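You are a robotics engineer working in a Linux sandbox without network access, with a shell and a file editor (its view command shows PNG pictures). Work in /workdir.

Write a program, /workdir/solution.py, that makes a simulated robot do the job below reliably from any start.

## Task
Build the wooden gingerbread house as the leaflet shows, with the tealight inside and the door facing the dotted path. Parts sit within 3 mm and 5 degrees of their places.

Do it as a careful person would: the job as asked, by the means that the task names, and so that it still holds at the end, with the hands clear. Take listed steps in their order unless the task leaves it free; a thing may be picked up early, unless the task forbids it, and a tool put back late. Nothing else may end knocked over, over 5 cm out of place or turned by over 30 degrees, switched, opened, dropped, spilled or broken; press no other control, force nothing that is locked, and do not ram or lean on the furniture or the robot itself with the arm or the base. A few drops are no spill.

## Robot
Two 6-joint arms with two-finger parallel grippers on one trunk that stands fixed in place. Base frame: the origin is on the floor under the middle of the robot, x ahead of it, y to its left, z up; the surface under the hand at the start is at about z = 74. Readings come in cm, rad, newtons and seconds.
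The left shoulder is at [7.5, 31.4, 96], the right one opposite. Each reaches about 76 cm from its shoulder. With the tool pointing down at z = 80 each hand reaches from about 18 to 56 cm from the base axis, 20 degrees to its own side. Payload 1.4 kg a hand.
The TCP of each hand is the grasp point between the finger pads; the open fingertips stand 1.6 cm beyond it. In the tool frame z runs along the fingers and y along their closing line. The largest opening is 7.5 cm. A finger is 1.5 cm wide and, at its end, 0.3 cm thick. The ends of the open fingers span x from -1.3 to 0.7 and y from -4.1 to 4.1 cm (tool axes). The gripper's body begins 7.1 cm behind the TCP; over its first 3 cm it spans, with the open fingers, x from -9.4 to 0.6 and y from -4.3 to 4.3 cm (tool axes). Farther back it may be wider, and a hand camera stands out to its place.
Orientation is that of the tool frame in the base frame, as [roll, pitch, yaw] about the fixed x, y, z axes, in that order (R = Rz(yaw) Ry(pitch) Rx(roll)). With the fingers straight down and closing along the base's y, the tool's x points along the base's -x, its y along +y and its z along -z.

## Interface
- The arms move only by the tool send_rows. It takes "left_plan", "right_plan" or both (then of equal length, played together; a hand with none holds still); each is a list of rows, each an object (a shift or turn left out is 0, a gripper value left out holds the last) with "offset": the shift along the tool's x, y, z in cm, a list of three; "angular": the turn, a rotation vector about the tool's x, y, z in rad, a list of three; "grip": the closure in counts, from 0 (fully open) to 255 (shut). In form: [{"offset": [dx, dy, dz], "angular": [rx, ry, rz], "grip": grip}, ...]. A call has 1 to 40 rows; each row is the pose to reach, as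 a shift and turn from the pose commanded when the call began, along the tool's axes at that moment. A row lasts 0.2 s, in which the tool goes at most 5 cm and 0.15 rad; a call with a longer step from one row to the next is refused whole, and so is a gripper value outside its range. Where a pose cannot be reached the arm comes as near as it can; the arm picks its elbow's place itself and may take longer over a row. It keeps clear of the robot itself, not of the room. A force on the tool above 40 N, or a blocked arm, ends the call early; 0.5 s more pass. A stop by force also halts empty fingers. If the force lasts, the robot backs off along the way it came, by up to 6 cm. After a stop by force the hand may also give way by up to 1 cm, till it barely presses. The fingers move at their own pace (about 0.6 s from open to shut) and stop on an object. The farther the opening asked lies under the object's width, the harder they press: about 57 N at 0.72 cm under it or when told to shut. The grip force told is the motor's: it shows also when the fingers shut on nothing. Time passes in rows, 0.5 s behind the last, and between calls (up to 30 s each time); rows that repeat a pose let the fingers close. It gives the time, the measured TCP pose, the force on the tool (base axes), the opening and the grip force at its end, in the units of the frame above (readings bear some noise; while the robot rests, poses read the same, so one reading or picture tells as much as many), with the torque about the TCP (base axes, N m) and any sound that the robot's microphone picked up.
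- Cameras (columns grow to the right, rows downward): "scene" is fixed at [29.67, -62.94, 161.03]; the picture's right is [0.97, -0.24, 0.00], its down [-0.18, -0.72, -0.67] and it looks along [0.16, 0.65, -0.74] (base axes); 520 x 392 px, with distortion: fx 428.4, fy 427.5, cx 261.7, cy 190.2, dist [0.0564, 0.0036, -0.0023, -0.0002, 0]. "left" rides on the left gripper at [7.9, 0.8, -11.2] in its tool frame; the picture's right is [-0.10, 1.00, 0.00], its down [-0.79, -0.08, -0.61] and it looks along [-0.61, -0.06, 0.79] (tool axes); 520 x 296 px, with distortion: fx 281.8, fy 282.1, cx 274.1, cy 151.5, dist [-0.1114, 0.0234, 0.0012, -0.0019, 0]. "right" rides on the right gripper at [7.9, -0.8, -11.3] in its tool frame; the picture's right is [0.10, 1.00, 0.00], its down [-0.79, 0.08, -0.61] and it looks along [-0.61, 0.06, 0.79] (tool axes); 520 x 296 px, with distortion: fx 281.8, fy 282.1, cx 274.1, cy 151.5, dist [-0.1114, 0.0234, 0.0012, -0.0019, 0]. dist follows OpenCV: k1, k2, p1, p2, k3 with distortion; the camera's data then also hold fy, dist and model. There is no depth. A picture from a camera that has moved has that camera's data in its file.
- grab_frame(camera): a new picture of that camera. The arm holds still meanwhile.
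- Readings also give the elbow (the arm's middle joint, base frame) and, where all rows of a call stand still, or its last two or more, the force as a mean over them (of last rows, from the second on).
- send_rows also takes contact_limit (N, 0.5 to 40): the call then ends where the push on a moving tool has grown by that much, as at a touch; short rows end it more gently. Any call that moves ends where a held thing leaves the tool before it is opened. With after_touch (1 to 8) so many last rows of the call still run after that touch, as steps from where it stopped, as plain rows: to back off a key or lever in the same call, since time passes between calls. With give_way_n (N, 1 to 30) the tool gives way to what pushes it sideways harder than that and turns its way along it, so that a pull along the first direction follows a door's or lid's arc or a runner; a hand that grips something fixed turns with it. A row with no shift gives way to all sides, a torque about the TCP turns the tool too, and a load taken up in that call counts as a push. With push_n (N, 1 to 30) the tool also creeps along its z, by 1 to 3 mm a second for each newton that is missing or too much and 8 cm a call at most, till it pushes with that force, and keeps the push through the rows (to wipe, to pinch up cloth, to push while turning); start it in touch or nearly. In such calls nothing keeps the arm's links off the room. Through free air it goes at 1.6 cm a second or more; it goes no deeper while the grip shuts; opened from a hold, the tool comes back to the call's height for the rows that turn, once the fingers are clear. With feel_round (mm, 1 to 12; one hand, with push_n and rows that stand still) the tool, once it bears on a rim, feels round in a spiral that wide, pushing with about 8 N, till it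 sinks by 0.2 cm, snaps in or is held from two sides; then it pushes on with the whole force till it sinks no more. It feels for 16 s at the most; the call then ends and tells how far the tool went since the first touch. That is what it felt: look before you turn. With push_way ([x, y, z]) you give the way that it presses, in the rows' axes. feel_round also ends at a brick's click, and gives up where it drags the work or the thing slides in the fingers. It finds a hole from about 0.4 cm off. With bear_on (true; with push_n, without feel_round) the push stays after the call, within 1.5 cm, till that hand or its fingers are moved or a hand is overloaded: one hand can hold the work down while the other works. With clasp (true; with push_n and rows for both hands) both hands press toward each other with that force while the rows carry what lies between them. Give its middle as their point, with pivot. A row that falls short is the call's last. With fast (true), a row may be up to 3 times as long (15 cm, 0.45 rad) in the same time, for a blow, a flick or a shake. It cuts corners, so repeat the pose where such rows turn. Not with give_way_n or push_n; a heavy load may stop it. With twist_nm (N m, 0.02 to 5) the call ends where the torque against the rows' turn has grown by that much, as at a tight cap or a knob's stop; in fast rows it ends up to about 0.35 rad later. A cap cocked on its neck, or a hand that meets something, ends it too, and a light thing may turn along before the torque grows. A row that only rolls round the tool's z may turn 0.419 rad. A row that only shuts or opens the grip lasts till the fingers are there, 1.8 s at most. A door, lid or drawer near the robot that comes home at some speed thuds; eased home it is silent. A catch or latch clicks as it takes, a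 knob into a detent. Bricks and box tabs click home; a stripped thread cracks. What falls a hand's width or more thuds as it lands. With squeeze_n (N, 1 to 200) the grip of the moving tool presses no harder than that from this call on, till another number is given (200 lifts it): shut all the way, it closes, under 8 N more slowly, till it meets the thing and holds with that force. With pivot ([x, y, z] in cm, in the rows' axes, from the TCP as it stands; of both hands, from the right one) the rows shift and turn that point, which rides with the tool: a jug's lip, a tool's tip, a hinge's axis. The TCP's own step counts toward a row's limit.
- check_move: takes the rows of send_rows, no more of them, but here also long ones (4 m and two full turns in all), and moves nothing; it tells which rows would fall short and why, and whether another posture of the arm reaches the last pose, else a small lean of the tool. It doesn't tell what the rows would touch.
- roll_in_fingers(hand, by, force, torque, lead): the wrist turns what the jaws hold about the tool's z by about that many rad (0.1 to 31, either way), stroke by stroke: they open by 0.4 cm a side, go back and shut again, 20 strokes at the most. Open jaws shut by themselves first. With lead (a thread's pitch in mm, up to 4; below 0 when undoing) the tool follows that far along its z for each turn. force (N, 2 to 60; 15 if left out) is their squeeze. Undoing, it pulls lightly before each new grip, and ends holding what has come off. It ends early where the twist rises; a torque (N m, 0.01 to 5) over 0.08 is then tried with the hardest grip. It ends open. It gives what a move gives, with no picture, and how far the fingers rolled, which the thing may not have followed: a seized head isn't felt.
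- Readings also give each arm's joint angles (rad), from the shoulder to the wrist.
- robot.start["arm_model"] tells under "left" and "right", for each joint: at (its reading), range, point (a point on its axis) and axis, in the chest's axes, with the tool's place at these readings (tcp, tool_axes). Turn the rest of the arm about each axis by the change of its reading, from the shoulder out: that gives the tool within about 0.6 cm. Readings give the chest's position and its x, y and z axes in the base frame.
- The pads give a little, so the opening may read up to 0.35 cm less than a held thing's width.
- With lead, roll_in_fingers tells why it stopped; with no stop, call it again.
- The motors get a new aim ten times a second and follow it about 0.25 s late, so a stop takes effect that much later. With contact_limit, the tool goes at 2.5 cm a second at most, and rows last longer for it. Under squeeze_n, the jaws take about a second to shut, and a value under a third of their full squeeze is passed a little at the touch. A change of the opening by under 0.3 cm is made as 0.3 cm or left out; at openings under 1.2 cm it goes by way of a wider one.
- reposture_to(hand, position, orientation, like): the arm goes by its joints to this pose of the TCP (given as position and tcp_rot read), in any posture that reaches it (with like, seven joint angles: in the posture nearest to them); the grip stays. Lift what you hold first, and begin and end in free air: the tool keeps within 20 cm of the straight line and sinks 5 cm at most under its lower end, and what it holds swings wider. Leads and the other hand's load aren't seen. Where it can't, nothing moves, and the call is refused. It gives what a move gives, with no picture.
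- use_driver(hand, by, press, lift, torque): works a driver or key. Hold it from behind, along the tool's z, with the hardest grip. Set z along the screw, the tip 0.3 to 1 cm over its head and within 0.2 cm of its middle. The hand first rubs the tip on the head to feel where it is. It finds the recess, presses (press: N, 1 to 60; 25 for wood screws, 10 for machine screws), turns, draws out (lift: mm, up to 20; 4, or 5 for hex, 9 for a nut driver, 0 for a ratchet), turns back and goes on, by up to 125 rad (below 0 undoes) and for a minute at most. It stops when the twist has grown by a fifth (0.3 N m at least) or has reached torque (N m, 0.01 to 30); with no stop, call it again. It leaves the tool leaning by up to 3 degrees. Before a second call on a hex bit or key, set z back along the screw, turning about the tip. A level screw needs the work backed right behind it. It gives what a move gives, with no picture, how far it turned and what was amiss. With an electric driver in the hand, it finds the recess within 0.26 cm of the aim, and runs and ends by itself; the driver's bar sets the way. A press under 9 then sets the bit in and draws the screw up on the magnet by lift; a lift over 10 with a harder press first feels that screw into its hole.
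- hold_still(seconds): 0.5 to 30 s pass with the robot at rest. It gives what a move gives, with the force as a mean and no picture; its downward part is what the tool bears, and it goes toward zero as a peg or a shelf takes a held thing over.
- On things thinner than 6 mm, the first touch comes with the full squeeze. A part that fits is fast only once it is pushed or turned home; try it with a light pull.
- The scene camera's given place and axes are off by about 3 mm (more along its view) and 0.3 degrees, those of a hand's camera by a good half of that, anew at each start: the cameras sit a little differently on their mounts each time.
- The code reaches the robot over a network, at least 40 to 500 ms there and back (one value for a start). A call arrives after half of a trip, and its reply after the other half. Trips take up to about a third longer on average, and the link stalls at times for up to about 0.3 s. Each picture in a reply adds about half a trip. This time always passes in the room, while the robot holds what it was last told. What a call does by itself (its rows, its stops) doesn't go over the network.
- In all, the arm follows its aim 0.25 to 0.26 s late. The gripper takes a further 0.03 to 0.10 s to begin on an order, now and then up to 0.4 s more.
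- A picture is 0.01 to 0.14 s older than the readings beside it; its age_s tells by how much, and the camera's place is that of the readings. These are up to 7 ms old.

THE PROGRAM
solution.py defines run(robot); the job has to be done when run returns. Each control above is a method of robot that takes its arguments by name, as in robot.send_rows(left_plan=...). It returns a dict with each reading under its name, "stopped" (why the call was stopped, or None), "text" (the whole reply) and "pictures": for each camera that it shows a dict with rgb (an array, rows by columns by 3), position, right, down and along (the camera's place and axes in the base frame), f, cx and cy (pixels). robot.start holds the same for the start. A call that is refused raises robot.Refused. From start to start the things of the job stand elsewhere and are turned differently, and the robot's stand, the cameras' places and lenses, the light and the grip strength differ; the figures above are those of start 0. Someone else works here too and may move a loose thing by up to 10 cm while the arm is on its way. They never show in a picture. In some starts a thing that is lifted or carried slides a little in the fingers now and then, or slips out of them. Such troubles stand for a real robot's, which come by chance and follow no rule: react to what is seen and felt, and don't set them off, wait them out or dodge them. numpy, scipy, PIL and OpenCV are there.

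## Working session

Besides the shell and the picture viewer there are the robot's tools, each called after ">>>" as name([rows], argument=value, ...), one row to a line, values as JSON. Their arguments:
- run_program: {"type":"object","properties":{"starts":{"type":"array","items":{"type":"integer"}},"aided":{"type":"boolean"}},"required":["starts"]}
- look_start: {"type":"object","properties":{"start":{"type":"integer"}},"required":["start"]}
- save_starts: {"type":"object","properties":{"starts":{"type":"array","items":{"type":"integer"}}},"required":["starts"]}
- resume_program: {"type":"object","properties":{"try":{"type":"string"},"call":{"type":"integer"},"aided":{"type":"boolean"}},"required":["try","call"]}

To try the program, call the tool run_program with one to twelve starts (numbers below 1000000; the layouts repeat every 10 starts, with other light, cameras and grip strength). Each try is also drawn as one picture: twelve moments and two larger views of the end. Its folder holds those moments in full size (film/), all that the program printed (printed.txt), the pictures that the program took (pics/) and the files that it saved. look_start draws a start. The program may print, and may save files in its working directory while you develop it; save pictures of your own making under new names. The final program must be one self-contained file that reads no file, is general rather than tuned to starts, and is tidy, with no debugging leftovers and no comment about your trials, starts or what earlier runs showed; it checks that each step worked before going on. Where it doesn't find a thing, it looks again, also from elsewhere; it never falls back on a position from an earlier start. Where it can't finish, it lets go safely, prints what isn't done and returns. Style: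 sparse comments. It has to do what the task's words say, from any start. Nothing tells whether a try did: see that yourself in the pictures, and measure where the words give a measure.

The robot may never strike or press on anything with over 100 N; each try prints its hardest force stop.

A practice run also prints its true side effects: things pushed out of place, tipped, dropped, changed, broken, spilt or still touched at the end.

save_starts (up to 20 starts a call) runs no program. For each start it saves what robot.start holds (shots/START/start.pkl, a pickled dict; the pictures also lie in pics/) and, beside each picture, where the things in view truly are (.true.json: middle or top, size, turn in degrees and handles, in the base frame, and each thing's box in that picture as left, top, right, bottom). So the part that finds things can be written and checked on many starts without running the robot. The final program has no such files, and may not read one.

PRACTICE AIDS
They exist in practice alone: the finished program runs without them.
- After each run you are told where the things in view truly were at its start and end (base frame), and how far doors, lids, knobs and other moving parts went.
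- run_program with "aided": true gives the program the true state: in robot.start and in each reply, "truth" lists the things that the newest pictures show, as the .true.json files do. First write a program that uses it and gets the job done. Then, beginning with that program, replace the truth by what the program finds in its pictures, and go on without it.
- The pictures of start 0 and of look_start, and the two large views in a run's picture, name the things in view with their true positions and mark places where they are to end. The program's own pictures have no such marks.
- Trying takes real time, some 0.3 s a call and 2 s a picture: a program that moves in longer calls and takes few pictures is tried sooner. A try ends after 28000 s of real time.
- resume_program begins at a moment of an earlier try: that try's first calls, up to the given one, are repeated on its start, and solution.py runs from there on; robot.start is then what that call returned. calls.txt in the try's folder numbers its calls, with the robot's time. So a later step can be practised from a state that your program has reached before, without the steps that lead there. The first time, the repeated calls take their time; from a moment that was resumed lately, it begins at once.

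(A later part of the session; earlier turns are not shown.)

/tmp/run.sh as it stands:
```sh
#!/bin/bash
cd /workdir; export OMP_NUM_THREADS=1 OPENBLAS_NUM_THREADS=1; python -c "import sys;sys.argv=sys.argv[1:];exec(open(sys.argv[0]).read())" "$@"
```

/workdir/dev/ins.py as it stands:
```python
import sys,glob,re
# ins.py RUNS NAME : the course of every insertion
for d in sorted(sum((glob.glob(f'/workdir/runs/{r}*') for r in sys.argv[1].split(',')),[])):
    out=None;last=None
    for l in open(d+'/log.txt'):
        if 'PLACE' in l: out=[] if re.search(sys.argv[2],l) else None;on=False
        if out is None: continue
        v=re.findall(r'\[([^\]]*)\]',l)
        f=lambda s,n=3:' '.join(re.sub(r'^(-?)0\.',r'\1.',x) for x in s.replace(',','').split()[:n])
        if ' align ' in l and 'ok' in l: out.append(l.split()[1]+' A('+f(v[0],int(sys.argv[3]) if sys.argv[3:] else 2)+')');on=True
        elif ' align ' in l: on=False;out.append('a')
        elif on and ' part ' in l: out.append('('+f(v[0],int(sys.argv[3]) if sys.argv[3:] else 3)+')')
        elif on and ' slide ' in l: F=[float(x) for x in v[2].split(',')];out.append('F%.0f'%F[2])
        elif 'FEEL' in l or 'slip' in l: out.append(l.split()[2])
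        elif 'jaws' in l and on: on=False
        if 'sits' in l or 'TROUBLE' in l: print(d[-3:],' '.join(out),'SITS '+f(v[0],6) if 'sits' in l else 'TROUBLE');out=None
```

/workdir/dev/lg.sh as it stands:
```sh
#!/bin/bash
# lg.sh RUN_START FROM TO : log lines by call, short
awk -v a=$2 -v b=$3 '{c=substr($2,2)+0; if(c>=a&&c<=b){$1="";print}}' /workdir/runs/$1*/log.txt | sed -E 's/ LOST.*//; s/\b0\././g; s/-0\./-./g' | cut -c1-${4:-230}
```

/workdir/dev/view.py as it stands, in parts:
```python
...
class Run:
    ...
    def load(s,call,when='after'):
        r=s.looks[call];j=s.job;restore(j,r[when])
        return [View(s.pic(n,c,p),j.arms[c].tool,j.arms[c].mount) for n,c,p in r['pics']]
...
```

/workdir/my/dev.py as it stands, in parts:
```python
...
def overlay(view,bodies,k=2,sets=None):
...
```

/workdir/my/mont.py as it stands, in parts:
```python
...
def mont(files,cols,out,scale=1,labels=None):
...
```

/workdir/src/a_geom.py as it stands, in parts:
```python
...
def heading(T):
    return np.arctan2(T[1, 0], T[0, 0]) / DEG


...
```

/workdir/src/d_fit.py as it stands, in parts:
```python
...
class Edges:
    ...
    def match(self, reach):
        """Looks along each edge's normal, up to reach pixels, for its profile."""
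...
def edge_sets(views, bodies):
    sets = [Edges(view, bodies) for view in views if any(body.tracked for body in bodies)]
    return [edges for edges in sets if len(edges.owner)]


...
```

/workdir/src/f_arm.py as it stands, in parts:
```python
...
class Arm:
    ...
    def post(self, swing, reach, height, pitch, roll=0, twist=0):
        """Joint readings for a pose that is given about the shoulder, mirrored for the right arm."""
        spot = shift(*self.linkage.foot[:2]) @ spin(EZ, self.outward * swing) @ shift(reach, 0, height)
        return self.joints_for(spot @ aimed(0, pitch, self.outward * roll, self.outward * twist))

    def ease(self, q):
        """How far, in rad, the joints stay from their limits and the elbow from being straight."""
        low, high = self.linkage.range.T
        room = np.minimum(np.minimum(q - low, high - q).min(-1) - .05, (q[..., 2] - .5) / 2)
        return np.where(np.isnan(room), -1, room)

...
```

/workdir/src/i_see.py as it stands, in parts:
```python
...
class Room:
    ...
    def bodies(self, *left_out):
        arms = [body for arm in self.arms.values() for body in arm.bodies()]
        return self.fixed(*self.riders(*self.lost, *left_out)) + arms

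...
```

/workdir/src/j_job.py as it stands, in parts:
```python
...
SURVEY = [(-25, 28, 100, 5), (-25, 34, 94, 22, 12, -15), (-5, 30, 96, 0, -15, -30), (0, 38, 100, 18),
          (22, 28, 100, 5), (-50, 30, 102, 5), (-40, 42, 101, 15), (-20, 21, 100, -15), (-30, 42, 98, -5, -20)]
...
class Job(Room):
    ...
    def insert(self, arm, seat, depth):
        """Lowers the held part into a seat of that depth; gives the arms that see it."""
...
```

```bash
cd /workdir && cat > /tmp/t.py <<'EOF'
import pickle,numpy as np
rows=[m for m in pickle.load(open('/tmp/moves.pkl','rb')) if m['free']]
np.set_printoptions(precision=1,suppress=True,linewidth=200)
bins=[.001,.003,.006,.012,.025,.06,.15,3]
for j in range(6):
    for w in (1,-1):
        s=''
        for a,b in zip(bins,bins[1:]):
            x=[m for m in rows if m['way'][j]==w and a<=abs(m['dist'][j])<b]
            lag=np.array([m['lag'][j]*w for m in x])*1e3;e=np.array([m['err'][j]*w for m in x])*1e3
            s+=' | %4.1f±%3.1f e%+4.1f±%3.1f'%(lag.mean(),lag.std(),e.mean(),e.std()) if len(x)>8 else ' |'+' '*19
        print(j,'%+d'%w,s)
for j in (1,2,3):
  for w in (1,-1):
    print(j,w,np.array([np.mean([m['lag'][j]*w*1e3 for m in rows if m['way'][j]==w and m['run']==k and m['side']==s]) for s in ('left','right') for k in range(10)]))
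EOF
/tmp/run.sh /tmp/t.py
```

```text
0 +1  |  8.1±1.9 e+0.1±1.3 |  8.6±1.6 e-0.4±1.3 |  9.0±1.9 e-0.6±1.7 |  9.0±2.0 e-0.6±1.7 |  8.0±1.7 e-0.1±1.6 |  9.0±2.1 e-0.6±1.8 |  7.9±2.2 e+0.5±2.0
0 -1  |  9.1±1.5 e-0.1±1.1 |  9.2±1.4 e-0.4±1.3 |  8.8±1.3 e-0.0±1.5 |  8.6±1.6 e+0.0±1.3 |  8.7±1.5 e+0.1±1.3 |  8.9±1.8 e-0.7±2.2 |  8.7±2.1 e-0.0±2.1
1 +1  | 24.0±4.8 e+1.1±3.2 | 24.6±4.7 e+0.4±3.7 | 22.7±5.4 e+1.6±5.5 | 23.4±4.7 e+0.3±4.0 | 21.9±5.4 e+1.3±5.2 | 23.1±4.6 e-0.0±4.0 | 22.9±5.5 e-1.1±5.4
1 -1  | 29.5±4.8 e-0.6±2.5 | 30.5±5.3 e-1.7±3.2 | 31.5±6.3 e-2.4±4.1 | 30.0±7.5 e-2.5±6.2 | 27.7±5.5 e-0.5±3.9 | 24.7±7.0 e+0.3±6.8 | 21.2±5.6 e+5.4±6.3
2 +1  |                    |                    | 10.2±4.0 e+2.0±4.7 | 11.5±6.1 e-0.1±5.8 | 11.9±5.5 e+0.7±5.7 | 12.4±6.5 e+0.3±6.5 | 13.7±5.1 e-1.2±5.8
2 -1  |                    |                    | 16.7±4.7 e+1.7±4.3 | 20.0±7.9 e-0.5±6.8 | 19.7±6.1 e+0.5±6.5 | 19.9±5.6 e-0.4±6.3 | 20.0±7.0 e-0.7±7.7
3 +1  | 14.5±3.3 e-0.7±3.5 | 12.5±4.9 e+1.1±4.6 | 14.1±7.7 e-0.1±5.2 | 18.7±12.4 e-2.2±7.1 | 13.3±4.6 e-0.0±4.4 | 11.6±5.4 e+1.7±5.4 | 13.2±4.2 e-0.4±4.8
3 -1  |                    | 14.7±4.9 e+1.4±4.3 | 15.9±7.1 e+0.8±5.9 | 19.3±9.8 e-1.2±8.1 | 17.4±6.1 e-0.9±5.8 | 14.7±5.6 e+1.1±5.8 | 16.7±5.7 e-1.6±6.4
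4 +1  | 12.0±3.3 e+2.0±2.4 | 13.8±4.0 e+0.4±3.3 | 13.8±3.6 e-0.2±3.5 | 14.5±3.8 e-0.7±3.4 | 13.1±3.4 e-0.3±3.2 | 12.6±2.3 e+0.2±2.8 | 13.5±5.5 e+0.1±5.4
4 -1  | 13.1±4.3 e+1.3±3.3 | 14.5±5.3 e+1.0±3.8 | 15.6±5.7 e+0.4±4.3 | 16.1±5.6 e-0.4±4.7 | 15.1±5.3 e-0.4±5.7 | 12.7±2.5 e+1.7±2.6 | 15.3±5.1 e-1.8±6.1
5 +1  | 10.9±2.6 e+0.6±2.5 | 11.2±3.1 e+0.2±2.9 | 11.6±3.0 e-0.0±3.1 | 12.0±3.1 e-0.4±3.2 | 10.4±3.2 e+0.9±3.6 | 11.8±3.0 e-0.0±3.1 | 12.4±3.4 e-0.3±3.4
5 -1  | 11.1±2.6 e+0.9±2.6 | 11.9±2.9 e-0.0±2.7 | 11.7±3.0 e+0.2±3.1 | 12.1±2.8 e-0.1±3.1 | 11.1±3.0 e+0.5±3.4 | 11.8±3.2 e+0.6±3.4 | 12.8±3.7 e-0.4±3.9
1 1 [23.2 23.1 21.9 23.6 23.5 24.5 23.8 21.3 20.2 26.4 23.  21.  21.  23.2 26.1 24.2 24.4 22.2 22.1 26.4]
1 -1 [25.  24.5 29.1 30.2 33.6 28.3 30.  27.7 28.8 27.4 27.5 21.7 27.6 27.3 28.5 29.3 28.9 26.9 25.2 21.6]
2 1 [10.5 10.4 13.7 11.2 18.2 11.1 11.2 13.3 12.6 11.8 12.8 13.4 13.4 15.7 15.3 11.1 12.3 13.3 13.1 10. ]
2 -1 [19.1 21.5 20.8 17.  17.5 18.2 20.3 19.5 19.4 21.9 18.9 19.6 17.2 23.6 19.4 21.4 20.1 16.9 19.8 22.1]
3 1 [13.3 14.4 12.2  9.5 11.6 12.9 13.1 15.1 13.8 14.4 13.3 12.4 13.8 14.3 19.  12.6 13.9 12.2 12.2 12. ]
3 -1 [15.3 19.8 13.7 13.3 20.9 16.2 16.1 16.7 16.5 17.1 17.6 15.5 15.3 17.2 16.5 16.3 16.9 15.2 15.6 15.3]
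```

```bash
cd /workdir && python dev/ins.py 018,019 'roof|ridge' | sed -E 's/ F-?[0-2] / /g; s/ c[0-9]+ / /g' | cut -c1-200; python dev/ins.py 018,019 'wall|gable|tea' | sed -E 's/ F-?[0-2] / /g' | grep -E 'FEEL|TROU|A.*A|slip' | cut -c1-330
```

```text
120 A(-.04 -.01) (.10 -.02 .37) (.10 .04 .04) SITS .10 .06 .02 .2 -.2 -.0
120 a A(-.05 -.03) F-1 A(.10 -.03) F-3 F3 (.03 -.17 .09) SITS .10 -.20 .06 -.3 -.0 -.1
120 a A(.03 -.07) (.05 -.04 .67) (-.02 .16 .06) SITS -.00 .13 -.00 .0 -.5 .4
131 a A(.01 .02) (-.10 .04 .65) (-.09 .12 .09) SITS .12 .11 .06 .4 -.4 -.0
132 A(-.04 .07) (.05 -.01 .47) (.07 -.07 .07) SITS .13 -.06 .06 -.0 -.3 .2
132 a a a A(.02 .01) (.12 -.02 .39) (.13 -.12 .08) SITS .13 -.13 .08 -.5 .1 .4
132 a a A(-.01 .04) (-.09 -.09 1.05) F4 (-.09 .04 .04) SITS -.08 .07 .03 .1 .7 .6
133 a a A(-.05 .04) (.09 -.11 .36) (-.09 -.11 .06) SITS .06 -.14 .04 .0 -.3 .3
133 a A(.03 .01) (.05 -.14 .48) (.08 .08 .12) (-.09 -.08 .18) SITS .15 -.06 .09 -.1 .6 -.1
133 a A(-.00 .02) (.01 -.18 .42) (-.10 -.10 .03) SITS -.12 -.09 .04 -.0 .5 .5
134 A(.06 -.02) (.28 .15 1.06) (.81 -.08 1.33) (-.07 -.06 1.42) A(-.07 -.06) (-.08 .06 .59) (-.03 .08 .05) SITS .11 .11 .03 -.0 -.1 .3
134 a A(.05 -.06) (.07 -.15 1.16) (.18 -.02 1.88) (-.03 .05 1.61) a A(-.08 .07) F-3 (.06 .14 .19) (.06 .02 .10) SITS .11 .01 .07 -.2 -.5 -.0
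134 a a A(.03 -.03) F4 (.21 .06 1.60) (-.04 .04 2.72) (-.06 -.01 1.78) A(-.06 -.01) (-.02 .05 1.05) F-4 (.04 .11 .11) SITS .02 .19 .02 .1 -.1 -1.0
135 a A(-.04 .00) (.17 .39 1.12) (.24 .09 1.82) (-.12 .08 1.41) a A(.02 -.06) (.12 -.11 .97) !FEEL (-.03 .12 .09) SITS .12 -.15 .07 .1 1.0 .0
135 a a a A(-.07 .03) (.10 .06 .24) (-.07 -.12 .10) SITS .13 -.11 .08 -.2 1.3 -.1
135 a a A(-.08 .06) (-.11 .02 .85) F3 (.00 -.13 .03) SITS -.02 -.14 .04 -.1 -.5 .2
136 a a a A(.06 -.06) (.05 -.03 .49) (.05 -.06 .05) SITS .11 -.05 .05 .3 -.2 -.1
136 a a a A(.09 .00) (-.06 -.11 .09) SITS .08 -.11 .05 .0 .2 -.2
136 a a A(.01 -.03) (-.08 .01 1.17) (.07 .17 .04) SITS .06 .16 .04 -.0 .6 .1
137 a a A(.04 .05) (.06 -.12 .25) (.05 -.04 .10) SITS .15 -.02 .09 .3 -.2 -.2
137 a A(.05 .03) (-.13 -.29 1.11) (.36 .09 1.54) (-.11 .04 1.37) a A(.05 .02) (.11 .09 .24) (.06 -.02 .10) SITS .12 -.01 .06 .0 -.0 -.2
137 a A(-.04 -.03) F3 (-.28 .26 1.72) F-4 (-.08 .10 2.54) (.03 .02 1.76) A(.03 .02) (-.07 .21 1.71) !FEEL !slip (-.33 .27 1.73) F-3 (.43 -.16 2.26) (.12 .03 1.88) a a A(.08 .01) (.05 .10 .81) (-.03 .1
138 a a a a a A(-.02 -.03) (.08 -.07 .35) (.06 -.02 .03) SITS .08 -.03 .02 .0 -.2 .2
138 a a A(.02 -.04) (-.02 .06 .38) (-.03 .07 .05) SITS .15 .07 .07 -.1 .3 -.1
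138 a a A(-.05 -.01) (-.08 .09 .89) (.18 -.13 .04) SITS .21 -.05 .04 .1 -.8 -.1
139 a a A(.04 .02) (-.01 -.10 .23) (-.05 -.08 .05) SITS .10 -.09 .05 .2 -.0 .3
139 a a A(-.07 -.08) (.12 -.30 1.15) (-.03 .06 1.91) (-.09 -.00 1.32) A(-.09 -.00) (.09 .13 .08) SITS .11 .14 .03 -.1 .1 -.1
139 a A(-.03 .01) (-.03 -.10 .73) (-.16 -.11 .03) SITS -.17 -.06 .05 -.0 .5 .7
120 a c313 A(.00 -.02) F-2 a a a a c391 A(-.13 .02) F-0 F2 SITS .05 -.00 .02 -.4 .2 -.1
133 c38 A(-.06 .07) !slip (.02 -.05 .25) (.14 .05 .10) SITS .13 .01 .03 -.4 -1.0 .1
133 a c137 A(.04 -.04) (.30 -.19 5.88) F-3 (-.11 .04 6.56) (.05 -.02 6.33) c146 A(.05 -.02) F3 (.30 -.13 5.86) !FEEL (.06 .08 5.39) (.05 .09 3.59) (.08 .10 1.96) (.08 .09 .20) (.02 .08 -.00) SITS -.07 .14 -.01 1.2 -.5 -.1
135 !slip a c133 A(.01 -.06) (-.03 .05 5.21) (.04 .07 3.16) (-.01 .07 1.08) (.05 .05 -.01) SITS .06 .08 -.02 .7 -.1 -.2
137 c72 A(.09 -.08) TROUBLE
137 a a c126 A(-.01 -.03) F3 (.43 .10 .70) !FEEL (.21 .60 .77) (-.42 .03 .85) (.11 -.13 .79) a c146 A(-.02 -.02) (.08 -.00 .19) (.06 .02 .19) SITS .13 .06 .12 -.2 -.2 .0
138 a c131 A(-.01 .01) (-.02 -.01 5.45) (.09 .07 4.18) F6 (.09 .08 4.01) (-.05 -.01 6.65) (-.04 -.05 6.34) c150 A(-.04 -.05) (-.01 .04 5.34) F3 (.08 .06 4.18) F7 (.10 .08 4.00) (.50 -.51 6.84) (.12 .30 6.42) a a c175 A(.00 -.01) (.07 .01 5.29) F5 (.09 .08 4.11) F7 (.11 .11 3.92) (.61 -.26 6.79) (-.09 -.21 6.43) a c196 A(-.03 -.0
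138 a c222 A(-.03 -.02) (-.05 .02 5.36) (.06 .10 4.13) F8 (.06 .10 4.00) (.10 -.05 6.42) (-.00 .03 6.39) a c239 A(.01 .03) (-.04 .06 5.36) F3 (.05 .10 4.05) F8 (.06 .09 3.94) (.08 -.05 6.56) (.01 -.06 6.38) c256 A(.01 -.06) (-.05 .08 5.35) (.04 .09 4.06) F7 !slip (.07 .09 4.05) (.10 -.20 6.48) (.08 .09 6.39) c273 A(.08 .09) (-.0
```

```bash
cd /workdir && dev/lg.sh 019_start138 120 145 | grep -v look; dev/lg.sh 019_start138 255 300 | grep -v look | tail -22;  python dev/view.py 019_start138 139,285 k=1.7 2>&1 | tail -1
```

```text
 c120 travel left 2 to [50.99 17.01 87.99] qerr [ -2 7 -6 15 -12 -6]
 c120 jaws right 7.5 -> 7.5 .0
 c121 travel right 1 to [52.87 1.74 83.41] qerr [ 2 -6 3 5 0 -1]
 c121 watcher 2 [ 51.79 -11.21 88.12] [ .06 .95 -.29]
 c123 part [-.52 .05 7.04 .5 .9 -1.0]
 c124 slide [-.03 .06 -.83 .2 .8 1.2] -> [.20 .09 .09 -.2 .4 .2] F [.7, -.1, -.5] w .51
 c128 part [.03 .29 6.35 .1 .2 .5]
 c128 align [.03 .29 .00 .1 .2 .5]
 c131 part [-.01 .01 6.34 -.6 .3 -.1]
 c131 align [-.01 .01 -.01 -.6 .3 -.1] ok
 c132 slide [-.61 .14 -.85 .6 .3 -.3] -> [-.18 .12 -.12 -.2 -.2 -.1] F [.5, .3, -.1] w .51
 c134 part [-.02 -.01 5.45 -.2 -.2 .0]
 c135 slide [-1.10 .16 -1.66 .2 -.2 -.2] -> [-.38 .16 -.52 -.1 -.2 .2] F [-.6, .7, 2.4] w .51
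 c137 part [.09 .07 4.18 .0 -.3 -.1]
 c138 slide [-1.18 .22 -1.60 .0 -.4 .0] -> [-1.10 .21 -1.40 -.3 -1.0 .0] F [-6.5, 2.7, 5.9] w .51
 c140 part [.09 .08 4.01 .7 -.9 -.1]
 c141 slide [1.49 -.12 2.29 -1.2 -1.3 .7] -> [.06 -.08 .00 .2 -.0 .0] F [-1.4, .6, -1.2] w .51
 c145 part [-.05 -.01 6.65 -1.0 .3 -.5]
 c273 align [.08 .09 .04 .7 .3 -.1] ok
 c274 slide [-.72 .03 -.84 -.5 .3 .5] -> [.06 .03 -.04 .0 .2 .0] F [-.3, -.1, -.8] w .51
 c276 part [-.03 .03 5.39 -.1 .2 .0]
 c277 slide [-1.13 .05 -1.65 .1 .2 -.1] -> [.02 .05 .07 -.2 .2 .0] F [.9, .5, -.6] w .51
 c279 part [-.05 .07 3.25 .6 .4 .2]
 c280 slide [-1.13 .00 -1.65 -.6 .4 .2] -> [.03 -.07 -.02 -.1 .3 .4] F [.0, .3, .2] w .51
 c282 part [-.01 .08 1.20 .4 .3 -.2]
 c283 slide [-.82 .04 -1.15 -.2 .3 .4] -> [-.15 -.01 -.16 -.1 .1 -.1] F [1.2, -1.1, 1.7] w .51
 c285 part [-.00 .04 -.00 .2 .2 -.2]
 c286 jaws left 2.2 -> 2.2 .0
 c287 slide [-.06 -.03 3.51 .1 -.1 .1] -> [-.14 -.09 -.05 .1 -.3 -.2] F [-1.3, .7, -.8] w 2.2
 c289 sits [.01 .10 -.02 .9 -.1 -.0] ok
 c289 built te[.04 -.00 .01 -.0 .1 -.0] si[.06 .00 .01 -.0 -.0 -.3] si[.01 .10 -.02 .9 -.1 -.0]
 c289 STEP 3
 c290 jaws left 3.8000000000000003 -> 3.81 .0
 c290 PICK left window gable [65.25 33.01 74.81] tool z [ .54 .22 -.81]
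 c291 jaws left 2.18 -> 2.2 .0
 c292 travel left 1 to [61.04 31.17 93.26] qerr [-5 -9 4 -9 -3 -4]
 c294 slide [-.53 .03 -3.67 .5 -.1 -.4] -> [-.31 -.09 -.05 .3 -.5 -.2] F [-3.1, -.1, .9] w 2.2
 c297 align [-.00 -.17 -.05 .6 .3 .3]
 c299 align [-.08 -.04 -.04 .2 .2 .5] ok
 c300 slide [-.08 -.04 -3.54 .2 .2 .5] -> [-.07 -.10 -.07 -.0 -.1 .2] F [-.1, -.6, .4] w 2.2
KeyError: 139
```

```bash
cd /workdir && python dev/view.py 019_start138 140,279 k=1.7 2>&1 | tail -1
```

```text
(no output)
```

View /tmp/v.png

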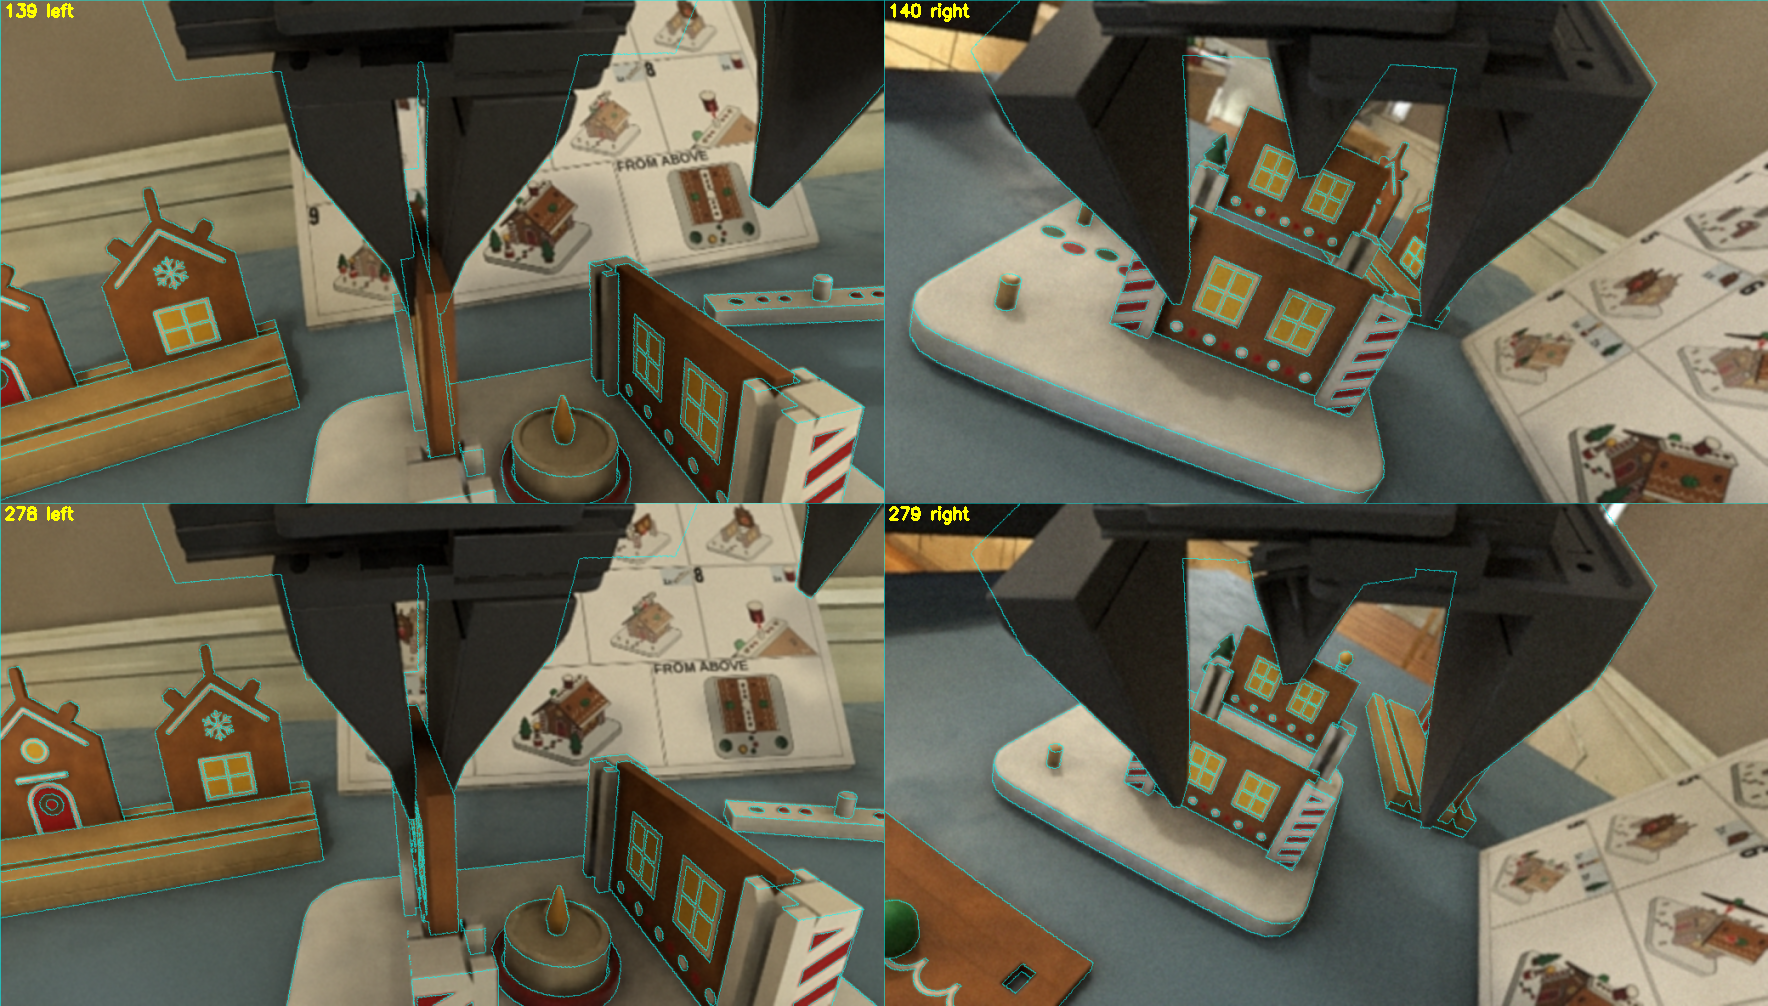

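```bash
cd /workdir && python dev/ins.py 018,019 'side' | sed -E 's/ F-?[0-2] / /g; s/ c[0-9]+ / /g; s/SITS.*//' | grep -v -E '^138.*F7' | cut -c1-140; dev/lg.sh 019_start138 146 165 | grep -E 'slide|part'; cat > /tmp/t.py <<'EOF'
import sys;sys.path.insert(0,'/workdir/dev')
from view import *
r=Run('019_start138')
for c,l in r.looks.items():
    if 118<c<292:
        T=l['after']['things'][0]['T'];print(c,T[:2,3].round(2),round(heading(T),1),end='; ')
EOF
/tmp/run.sh /tmp/t.py
```

```text
120 a A(-.07 .07) F1 (-.02 .01 3.35) F0 (.02 .01 .05) 
120 a A(.00 -.02) F-2 a a a a A(-.13 .02) F-0 F2 
131 a a A(-.01 .04) (.04 .02 5.30) (.05 .03 3.18) (.03 .02 1.11) (.07 -.01 .05) 
131 A(-.08 .03) F3 (.04 .06 5.45) (.07 .08 3.63) (.08 .08 1.89) (.02 .08 .00) 
132 a A(.06 .07) (.09 -.04 5.53) (.06 .02 3.74) (.05 .02 2.05) (.05 .01 .04) 
132 A(.09 -.04) (.06 .05 5.49) (.04 .08 3.89) (.06 .05 2.14) (.01 .09 .26) (.05 .03 .01) 
133 a A(.01 -.02) (-.02 .04 4.78) (.03 .04 2.53) (-.02 .01 .46) F3 (.01 .01 .02) 
133 a A(.04 -.04) (.30 -.19 5.88) F-3 (-.11 .04 6.56) (.05 -.02 6.33) A(.05 -.02) F3 (.30 -.13 5.86) !FEEL (.06 .08 5.39) (.05 .09 3.59) (.0
134 A(.08 .09) (.07 .00 5.50) (-.03 -.02 3.60) (.04 .05 1.47) (.03 .01 .02) 
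134 a A(.09 .04) (-.00 .08 5.24) (.07 .09 3.33) (-.01 .09 1.19) (.00 .09 .01) 
135 A(-.03 -.04) (-.04 .02 5.26) (-.02 .02 3.34) (.05 .01 1.66) (.05 -.02 .05) 
135 !slip a A(.01 -.06) (-.03 .05 5.21) (.04 .07 3.16) (-.01 .07 1.08) (.05 .05 -.01) 
136 a a A(.01 .05) (.15 -.18 5.70) (.02 .03 3.57) (.04 -.01 1.57) (.08 -.02 .03) 
136 a A(-.03 .09) (-.01 .04 5.46) (.07 .09 3.54) (-.00 .07 1.56) (.07 .06 .02) 
137 A(-.07 .07) (.07 .02 5.46) (.06 .02 3.62) (.08 .02 2.34) (-.02 .03 .37) (.05 -.00 .05) 
137 a A(.01 .07) (-.04 .05 5.08) (.03 .10 3.26) (-.01 .08 1.12) (.05 .07 .05) 
138 a A(-.07 -.05) (-.00 .01 5.28) (.04 .00 3.24) (.05 .02 1.38) (.03 .01 .03) 
139 a A(.05 .06) (.11 .06 5.52) (.07 .03 3.59) (.08 .03 1.64) (.08 -.00 .07) 
139 a A(.04 .03) (-.04 .12 5.20) (.01 .08 3.33) (-.01 .07 1.31) (.04 .07 .02) 
 c150 part [-.04 -.05 6.34 -.0 -.1 .2]
 c151 slide [-.56 .02 -.88 -.1 -.0 -.2] -> [.09 -.12 -.08 .5 .1 .3] F [.2, -.2, -.3] w .51
 c153 part [-.01 .04 5.34 -.2 -.0 -.2]
 c154 slide [-1.12 .20 -1.65 .3 -.0 .1] -> [-.58 .23 -.56 -.3 -.5 .0] F [-2.9, 1.6, 3.0] w .51
 c156 part [.08 .06 4.18 .3 -.6 -.2]
 c157 slide [-1.14 .18 -1.62 -.1 -.6 .3] -> [-.99 .17 -1.43 .1 -.6 .2] F [-4.2, .2, 7.2] w .51
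 c161 part [.10 .08 4.00 .2 -.6 -.1]
 c162 slide [1.50 -.10 2.31 .1 -.5 .4] -> [-.25 -.07 -.10 .2 -.5 -.7] F [1.0, -.2, -1.1] w .51
 c164 part [.50 -.51 6.84 -.3 -.6 -1.1]
 c165 slide [-.65 -.43 -.17 .9 -.7 .7] -> [-.02 .05 -.04 .2 .0 .4] F [.2, -.3, -.5] w .51
119 [52.28 12.81] -85.5; 123 [52.4  12.86] -85.3; 128 [52.39 12.76] -85.5; 131 [52.36 12.76] -85.5; 134 [52.39 12.8 ] -85.4; 137 [52.37 12.82] -85.4; 140 [52.4  12.82] -85.4; 145 [52.4  12.79] -85.2; 150 [52.4  12.81] -85.2; 153 [52.37 12.74] -85.2; 156 [52.4  12.79] -85.1; 161 [52.42 12.8 ] -85.1; 164 [52.07 12.97] -83.6; 167 [52.03 12.88] -83.7; 171 [52.05 12.97] -83.6; 175 [52.05 12.95] -83.7; 178 [52.02 12.87] -83.7; 181 [52.04 12.9 ] -83.7; 184 [52.04 12.9 ] -83.7; 187 [51.66 13.06] -82.0; 191 [51.66 13.14] -81.9; 196 [51.66 13.14] -82.0; 199 [51.63 13.08] -82.0; 202 [51.67 13.12] -81.9; 205 [51.66 13.1 ] -82.0; 208 [51.35 13.13] -80.7; 213 [51.36 13.19] -80.6; 217 [51.35 13.14] -80.7; 222 [51.33 13.18] -80.6; 225 [51.33 13.18] -80.7; 228 [51.31 13.18] -80.7; 231 [51.33 13.18] -80.7; 234 [51.16 13.21] -80.1; 237 [51.14 13.22] -80.1; 239 [51.14 13.22] -80.0; 242 [51.16 13.27] -80.0; 245 [51.14 13.27] -80.0; 248 [51.16 13.3 ] -80.0; 251 [51.07 13.31] -79.8; 256 [51.07 13.34] -79.7; 259 [51.06 13.3 ] -79.7; 262 [51.06 13.31] -79.7; 265 [51.08 13.34] -79.7; 268 [50.96 13.32] -79.1; 273 [50.94 13.29] -79.2; 276 [50.93 13.3 ] -79.1; 279 [50.94 13.31] -79.2; 282 [50.93 13.27] -79.2; 285 [50.94 13.26] -79.2; 289 [50.96 13.31] -79.2; 
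```

```bash
cd /workdir && dev/lg.sh 019_start131 278 342 170 | grep -v -E 'align|look' | head -40; sed -n 282,288p runs/019_start131/calls.txt | tr '\n' ';'
```

```text
 c279 slide [.00 .08 -3.45 -.2 .8 .2] -> [-.01 .07 -.05 -.1 .3 -.0] F [3.5, .5, -.1] w 3.39
 c282 jaws right 0 -> 1.72 56.1
 c283 slide [-.01 -.00 1.50 .0 .0 .0] -> [.14 -.20 .51 .5 .4 .0] F [6.1, 2.4, -1.2] w 1.68
 c285 travel left 1 to [ 25.1 49.2 102.27] qerr [-6 -4 -7 2 1 -1]
 c286 STOP send_rows stopped in row 8 (right hand): the held thing left the tool; the commanded pose is now the measured one []
 c287 !TROUBLE right arm: stopped in row 8 (right hand): the held thing left the tool; the commanded pose is now the measured one
 c288 jaws right 1.6 -> 1.6 .0
 c289 travel right 1 to [ 35.77 -27.28 95.95] qerr [-4 1 2 3 -5 -1]
 c290 !found roof panel [ 39.86 -13.81] -> [ 45.85 -14.32] -97.4
 c290 RELAY -inf
 c290 PICK right roof panel [ 45.85 -14.32 74. ] tool z [-. . -1.]
 c291 jaws right 3.45 -> 3.39 .1
 c292 travel right 1 to [ 45.96 -14.46 83.35] qerr [ 4 -5 10 -10 0 -1]
 c294 slide [.11 .11 -3.50 -.6 -.1 -.2] -> [.10 -.27 .22 .3 .1 -.0] F [-3.2, -.7, -.6] w 3.39
 c300 slide [.01 -.02 -3.50 -.6 .8 1.0] -> [.15 -.10 .04 .5 .2 -.0] F [-1.4, -.6, -.5] w 3.39
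 c306 jaws right 0 -> 1.72 56.0
 c307 slide [-.01 .01 1.50 .0 .0 .0] -> [-.03 .09 .10 .0 .0 -.0] F [3.0, .8, -2.1] w 1.72
 c309 travel right 1 to [ 27.13 -16.08 78.46] qerr [ 6 1 -6 4 1 -2]
 c311 slide [.08 .15 -1.64 .1 .1 -.1] -> [-.11 -.52 .24 1.1 -.2 .4] F [.4, .4, -2.1] w 1.72
 c314 slide [.01 .01 -.90 .0 .0 .0] -> [-.02 -.17 -.38 .5 -.1 .0] F [-1.2, -.4, 5.5] w 1.72
 c316 jaws right 3.45 -> 3.39 .0
 c317 slide [.08 .46 3.53 -1.1 .2 -.0] -> [.10 .25 -.11 -.6 .1 -.1] F [-1.7, -.3, .4] w 3.39
 c318 PICK left roof panel [ 26.9 -16.11 74. ] tool z [-.17 -.04 -.98]
 c319 jaws left 3.45 -> 3.47 .1
 c320 travel right 1 to [ 24.98 -48.95 102.12] qerr [ 0 -13 9 -4 1 3]
 c322 travel left 1 to [ 27.96 -16.14 83.69] qerr [ 10 -11 8 -12 -7 2]
 c324 slide [-.02 .34 -3.65 -.7 -.0 .5] -> [.05 -.13 .05 .4 .1 -.0] F [-2.5, 7.3, -1.2] w 3.47
 c333 STOP send_rows None ['left hand out of reach, approached as far as the arm can']
 c334 !TROUBLE left arm: the move fell short
 c335 jaws left 5.07 -> 5.07 .0
 c336 slide [-.11 .05 1.44 -.3 -.0 .9] -> [-.06 .39 -.11 -.9 .0 .4] F [1.3, -3.3, .3] w 5.07
 c337 jaws right 4.99 -> 4.99 .0
 c337 PICK left roof panel [ 26.62 -16.16 74. ] tool z [-.12 -.12 -.98]
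 c338 jaws left 3.45 -> 3.47 .1
 c339 travel left 1 to [ 27.32 -15.03 82.65] qerr [ 3 8 14 -7 0 -4]
 c340 !gone roof panel 0 317
 c340 !TROUBLE the roof panel has moved
 c341 jaws left 5.07 -> 5.07 .1
 c341 !TROUBLE right arm: cannot get there
 c341 !TROUBLE right arm: cannot get there
282 594.5 s send_rows;283 597.2 s send_rows;284 597.4 s grab_frame;285 603.7 s send_rows;286 606.3 s send_rows;287 607.2 s reposture_to;288 608.6 s send_rows;
```

```bash
cd /workdir && cat > /tmp/t.py <<'EOF'
import sys;sys.path.insert(0,'/workdir/dev')
from view import *
np.set_printoptions(precision=3,suppress=True,linewidth=200)
r=Run('019_start131')
A=r.job.arms['left'];print(A.linkage.range.T,A.linkage.links,A.linkage.foot,A.linkage.hand)
for m in r.recs:
    if m['kind']=='move' and 321<m['call']<337: print(m['call'],m['q1'],m['path'][-1],A.ease(m['q1']),m['force'])
r=Run('019_start136');A=r.job.arms['right']
for m in r.recs:
    if m['kind']=='move' and 584<m['call']<620 and m['side']=='right': print(m['call'],m['q1'],A.ease(m['q1']),m['force'])
for p in SURVEY: print(p,A.ease(A.post(*p)))
for d in sorted(glob.glob('runs/01[89]*')):
    print([l.split('PICK')[1].split('tool')[0].strip() for l in open(d+'/log.txt') if 'PICK' in l and ('roof' in l or 'ridge' in l)][1:])
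EOF
/tmp/run.sh /tmp/t.py; dev/lg.sh 019_start131 326 333 200
```

```text
[[-2.583 -1.536  0.035 -1.536  0.035 -2.059]
 [ 3.019  2.059  3.054  1.536  3.107  2.059]] [[ 2.001  0.     4.09 ]
 [-0.004  0.    26.401]
 [24.504  0.     6.004]
 [-0.005  0.    -7.405]] [ 5.978 30.022 91.9  ] [ 4.391 -0.    16.633]
322 [ 1.194  1.061  0.768  1.255  1.436 -1.744] [ 1.184  1.072  0.76   1.267  1.443 -1.746] 0.134 [-0.3, -0.1, 0.5]
324 [ 1.206  1.08   0.878  1.143  1.442 -1.726] [ 1.206  1.076  0.882  1.136  1.438 -1.725] 0.189 [-2.5, 7.3, -1.2]
325 [ 1.206  1.08   0.869  1.143  1.44  -1.747] [ 1.206  1.08   0.878  1.143  1.439 -1.748] 0.1845 [-2.6, 6.8, -0.9]
326 [ 1.206  1.091  0.86   1.145  1.44  -1.71 ] [ 1.206  1.084  0.869  1.143  1.44  -1.713] 0.18 [0.7, -0.1, -0.4]
327 [ 1.206  1.091  0.857  1.161  1.44  -1.721] [ 1.206  1.088  0.86   1.153  1.44  -1.723] 0.1785 [-1.6, 5.1, -1.0]
329 [ 1.208  1.091  0.852  1.154  1.436 -1.721] [ 1.206  1.088  0.857  1.154  1.432 -1.721] 0.176 [3.6, -6.3, 0.4]
330 [ 1.208  1.091  0.85   1.154  1.436 -1.703] [ 1.208  1.091  0.852  1.154  1.436 -1.703] 0.175 [3.2, -5.9, 0.5]
331 [ 1.208  1.091  0.85   1.154  1.436 -1.688] [ 1.208  1.091  0.85   1.154  1.436 -1.693] 0.175 [0.9, -0.6, 0.6]
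336 [ 1.203  1.089  0.85   1.14   1.436 -1.691] [ 1.208  1.092  0.849  1.154  1.437 -1.688] 0.175 [1.3, -3.3, 0.3]
585 [ 0.33   1.206  1.393 -1.396  0.695  0.443] 0.08989000000000007 [-2.4, 0.4, 0.7]
588 [ 0.319  1.236  1.346 -1.393  0.663  0.45 ] 0.09288999999999996 [-5.4, -0.9, 2.0]
595 [ 0.325  1.197  1.4   -1.386  0.693  0.445] 0.09989000000000008 [1.7, 0.2, -2.1]
598 [ 0.337  1.197  1.401 -1.386  0.702  0.433] 0.09989000000000008 [1.9, 0.4, -1.2]
599 [ 0.337  1.199  1.4   -1.379  0.702  0.415] 0.10688999999999997 [-1.6, -1.6, 0.2]
600 [ 0.337  1.197  1.4   -1.388  0.712  0.424] 0.09789000000000007 [0.1, 0.2, 0.2]
603 [ 0.335  1.204  1.398 -1.388  0.712  0.424] 0.09789000000000007 [-1.6, -0.2, -0.1]
604 [ 0.335  1.204  1.398 -1.4    0.712  0.417] 0.08589000000000006 [-2.9, -1.7, 1.9]
607 [ 0.321  1.262  1.323 -1.426  0.672  0.478] 0.05989000000000004 [-5.0, -1.5, 2.5]
(-25, 28, 100, 5) 0.15919561749198824
(-25, 34, 94, 22, 12, -15) 0.695981762078572
(-5, 30, 96, 0, -15, -30) 0.1968130361561416
(0, 38, 100, 18) 0.35205578119474296
(22, 28, 100, 5) 0.15919561749198824
(-50, 30, 102, 5) 0.06385690078569355
(-40, 42, 101, 15) 0.1442661343421679
(-20, 21, 100, -15) -0.10669647725444804
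(-30, 42, 98, -5, -20) -1.0
['right roof panel [ 51.78 -17.63  74.  ]', 'left roof panel [ 27.05 -11.88  74.  ]', 'right ridge bar [ 67.86 -18.19  74.  ]', 'left ridge bar [ 27.18 -19.83  74.  ]']
['right roof panel [ 50.93 -15.08  74.  ]', 'right roof panel [ 45.85 -14.32  74.  ]', 'left roof panel [ 26.9  -16.11  74.  ]', 'left roof panel [ 26.62 -16.16  74.  ]']
['right roof panel [ 45.61 -14.96  74.  ]', 'left roof panel [ 26.84 -16.07  74.  ]', 'right ridge bar [ 59.66 -17.91  74.  ]']
['right roof panel [ 47.04 -32.44  74.  ]', 'left roof panel [ 26.87 -11.87  74.  ]', 'right ridge bar [ 67.12 -14.8   74.  ]']
['right roof panel [ 44.46 -17.25  74.  ]', 'left roof panel [ 27.04 -12.07  74.  ]', 'right ridge bar [ 65.41 -17.62  74.  ]']
['right roof panel [ 44.2  -14.68  74.  ]', 'left roof panel [ 26.9 -12.2  74. ]', 'right ridge bar [ 61.83 -17.54  74.  ]']
['right roof panel [ 45.93 -15.41  74.  ]', 'left roof panel [ 26.96 -12.    74.  ]', 'right ridge bar [ 63.45 -19.98  74.  ]']
['right roof panel [ 47.66 -16.79  74.  ]', 'left roof panel [ 26.91 -16.14  74.  ]', 'right ridge bar [ 62.82 -18.47  74.  ]']
['right roof panel [ 50.36 -22.24  74.  ]', 'left roof panel [ 26.89 -11.83  74.  ]', 'left ridge bar [63.55 -6.61 74.  ]']
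['right roof panel [ 42.11 -30.51  74.  ]', 'left roof panel [ 27.26 -19.95  74.  ]', 'right ridge bar [ 61.63 -18.85  74.  ]']
 c328 look l ro:283/316 | l[.06 -.03 .07 .1 .1 -.0]
 c328 align [.13 -.24 .10 .9 -.0 -.5]
 c332 look l ro:279/310 | l[.03 .01 .01 .0 .1 -.0]
 c332 align [.06 .05 -.06 .1 -.1 -2.1] ok
 c333 STOP send_rows None ['left hand out of reach, approached as far as the arm can']
```

```bash
cd /workdir && cat > /tmp/t.py <<'EOF'
import sys;sys.path.insert(0,'/workdir/dev')
from view import *
ims=[];lab=[]
for run,c in [(133,21),(135,519),(136,61),(137,27),(138,22),(139,491),(135,118),(133,28),(133,64)]:
    r=Run('019_start%d'%run);vs=r.load(c,'after');r.job.lost=[];B=r.job.bodies();v=vs[0]
    sets=edge_sets([v],B)
    for e in sets:e.match(2)
    ims.append(overlay(v,B,1.25,sets));lab.append(f'{run} {c}')
mont(ims,3,'/tmp/v.png',1,lab)
EOF
/tmp/run.sh /tmp/t.py
```

```text
(no output)
```

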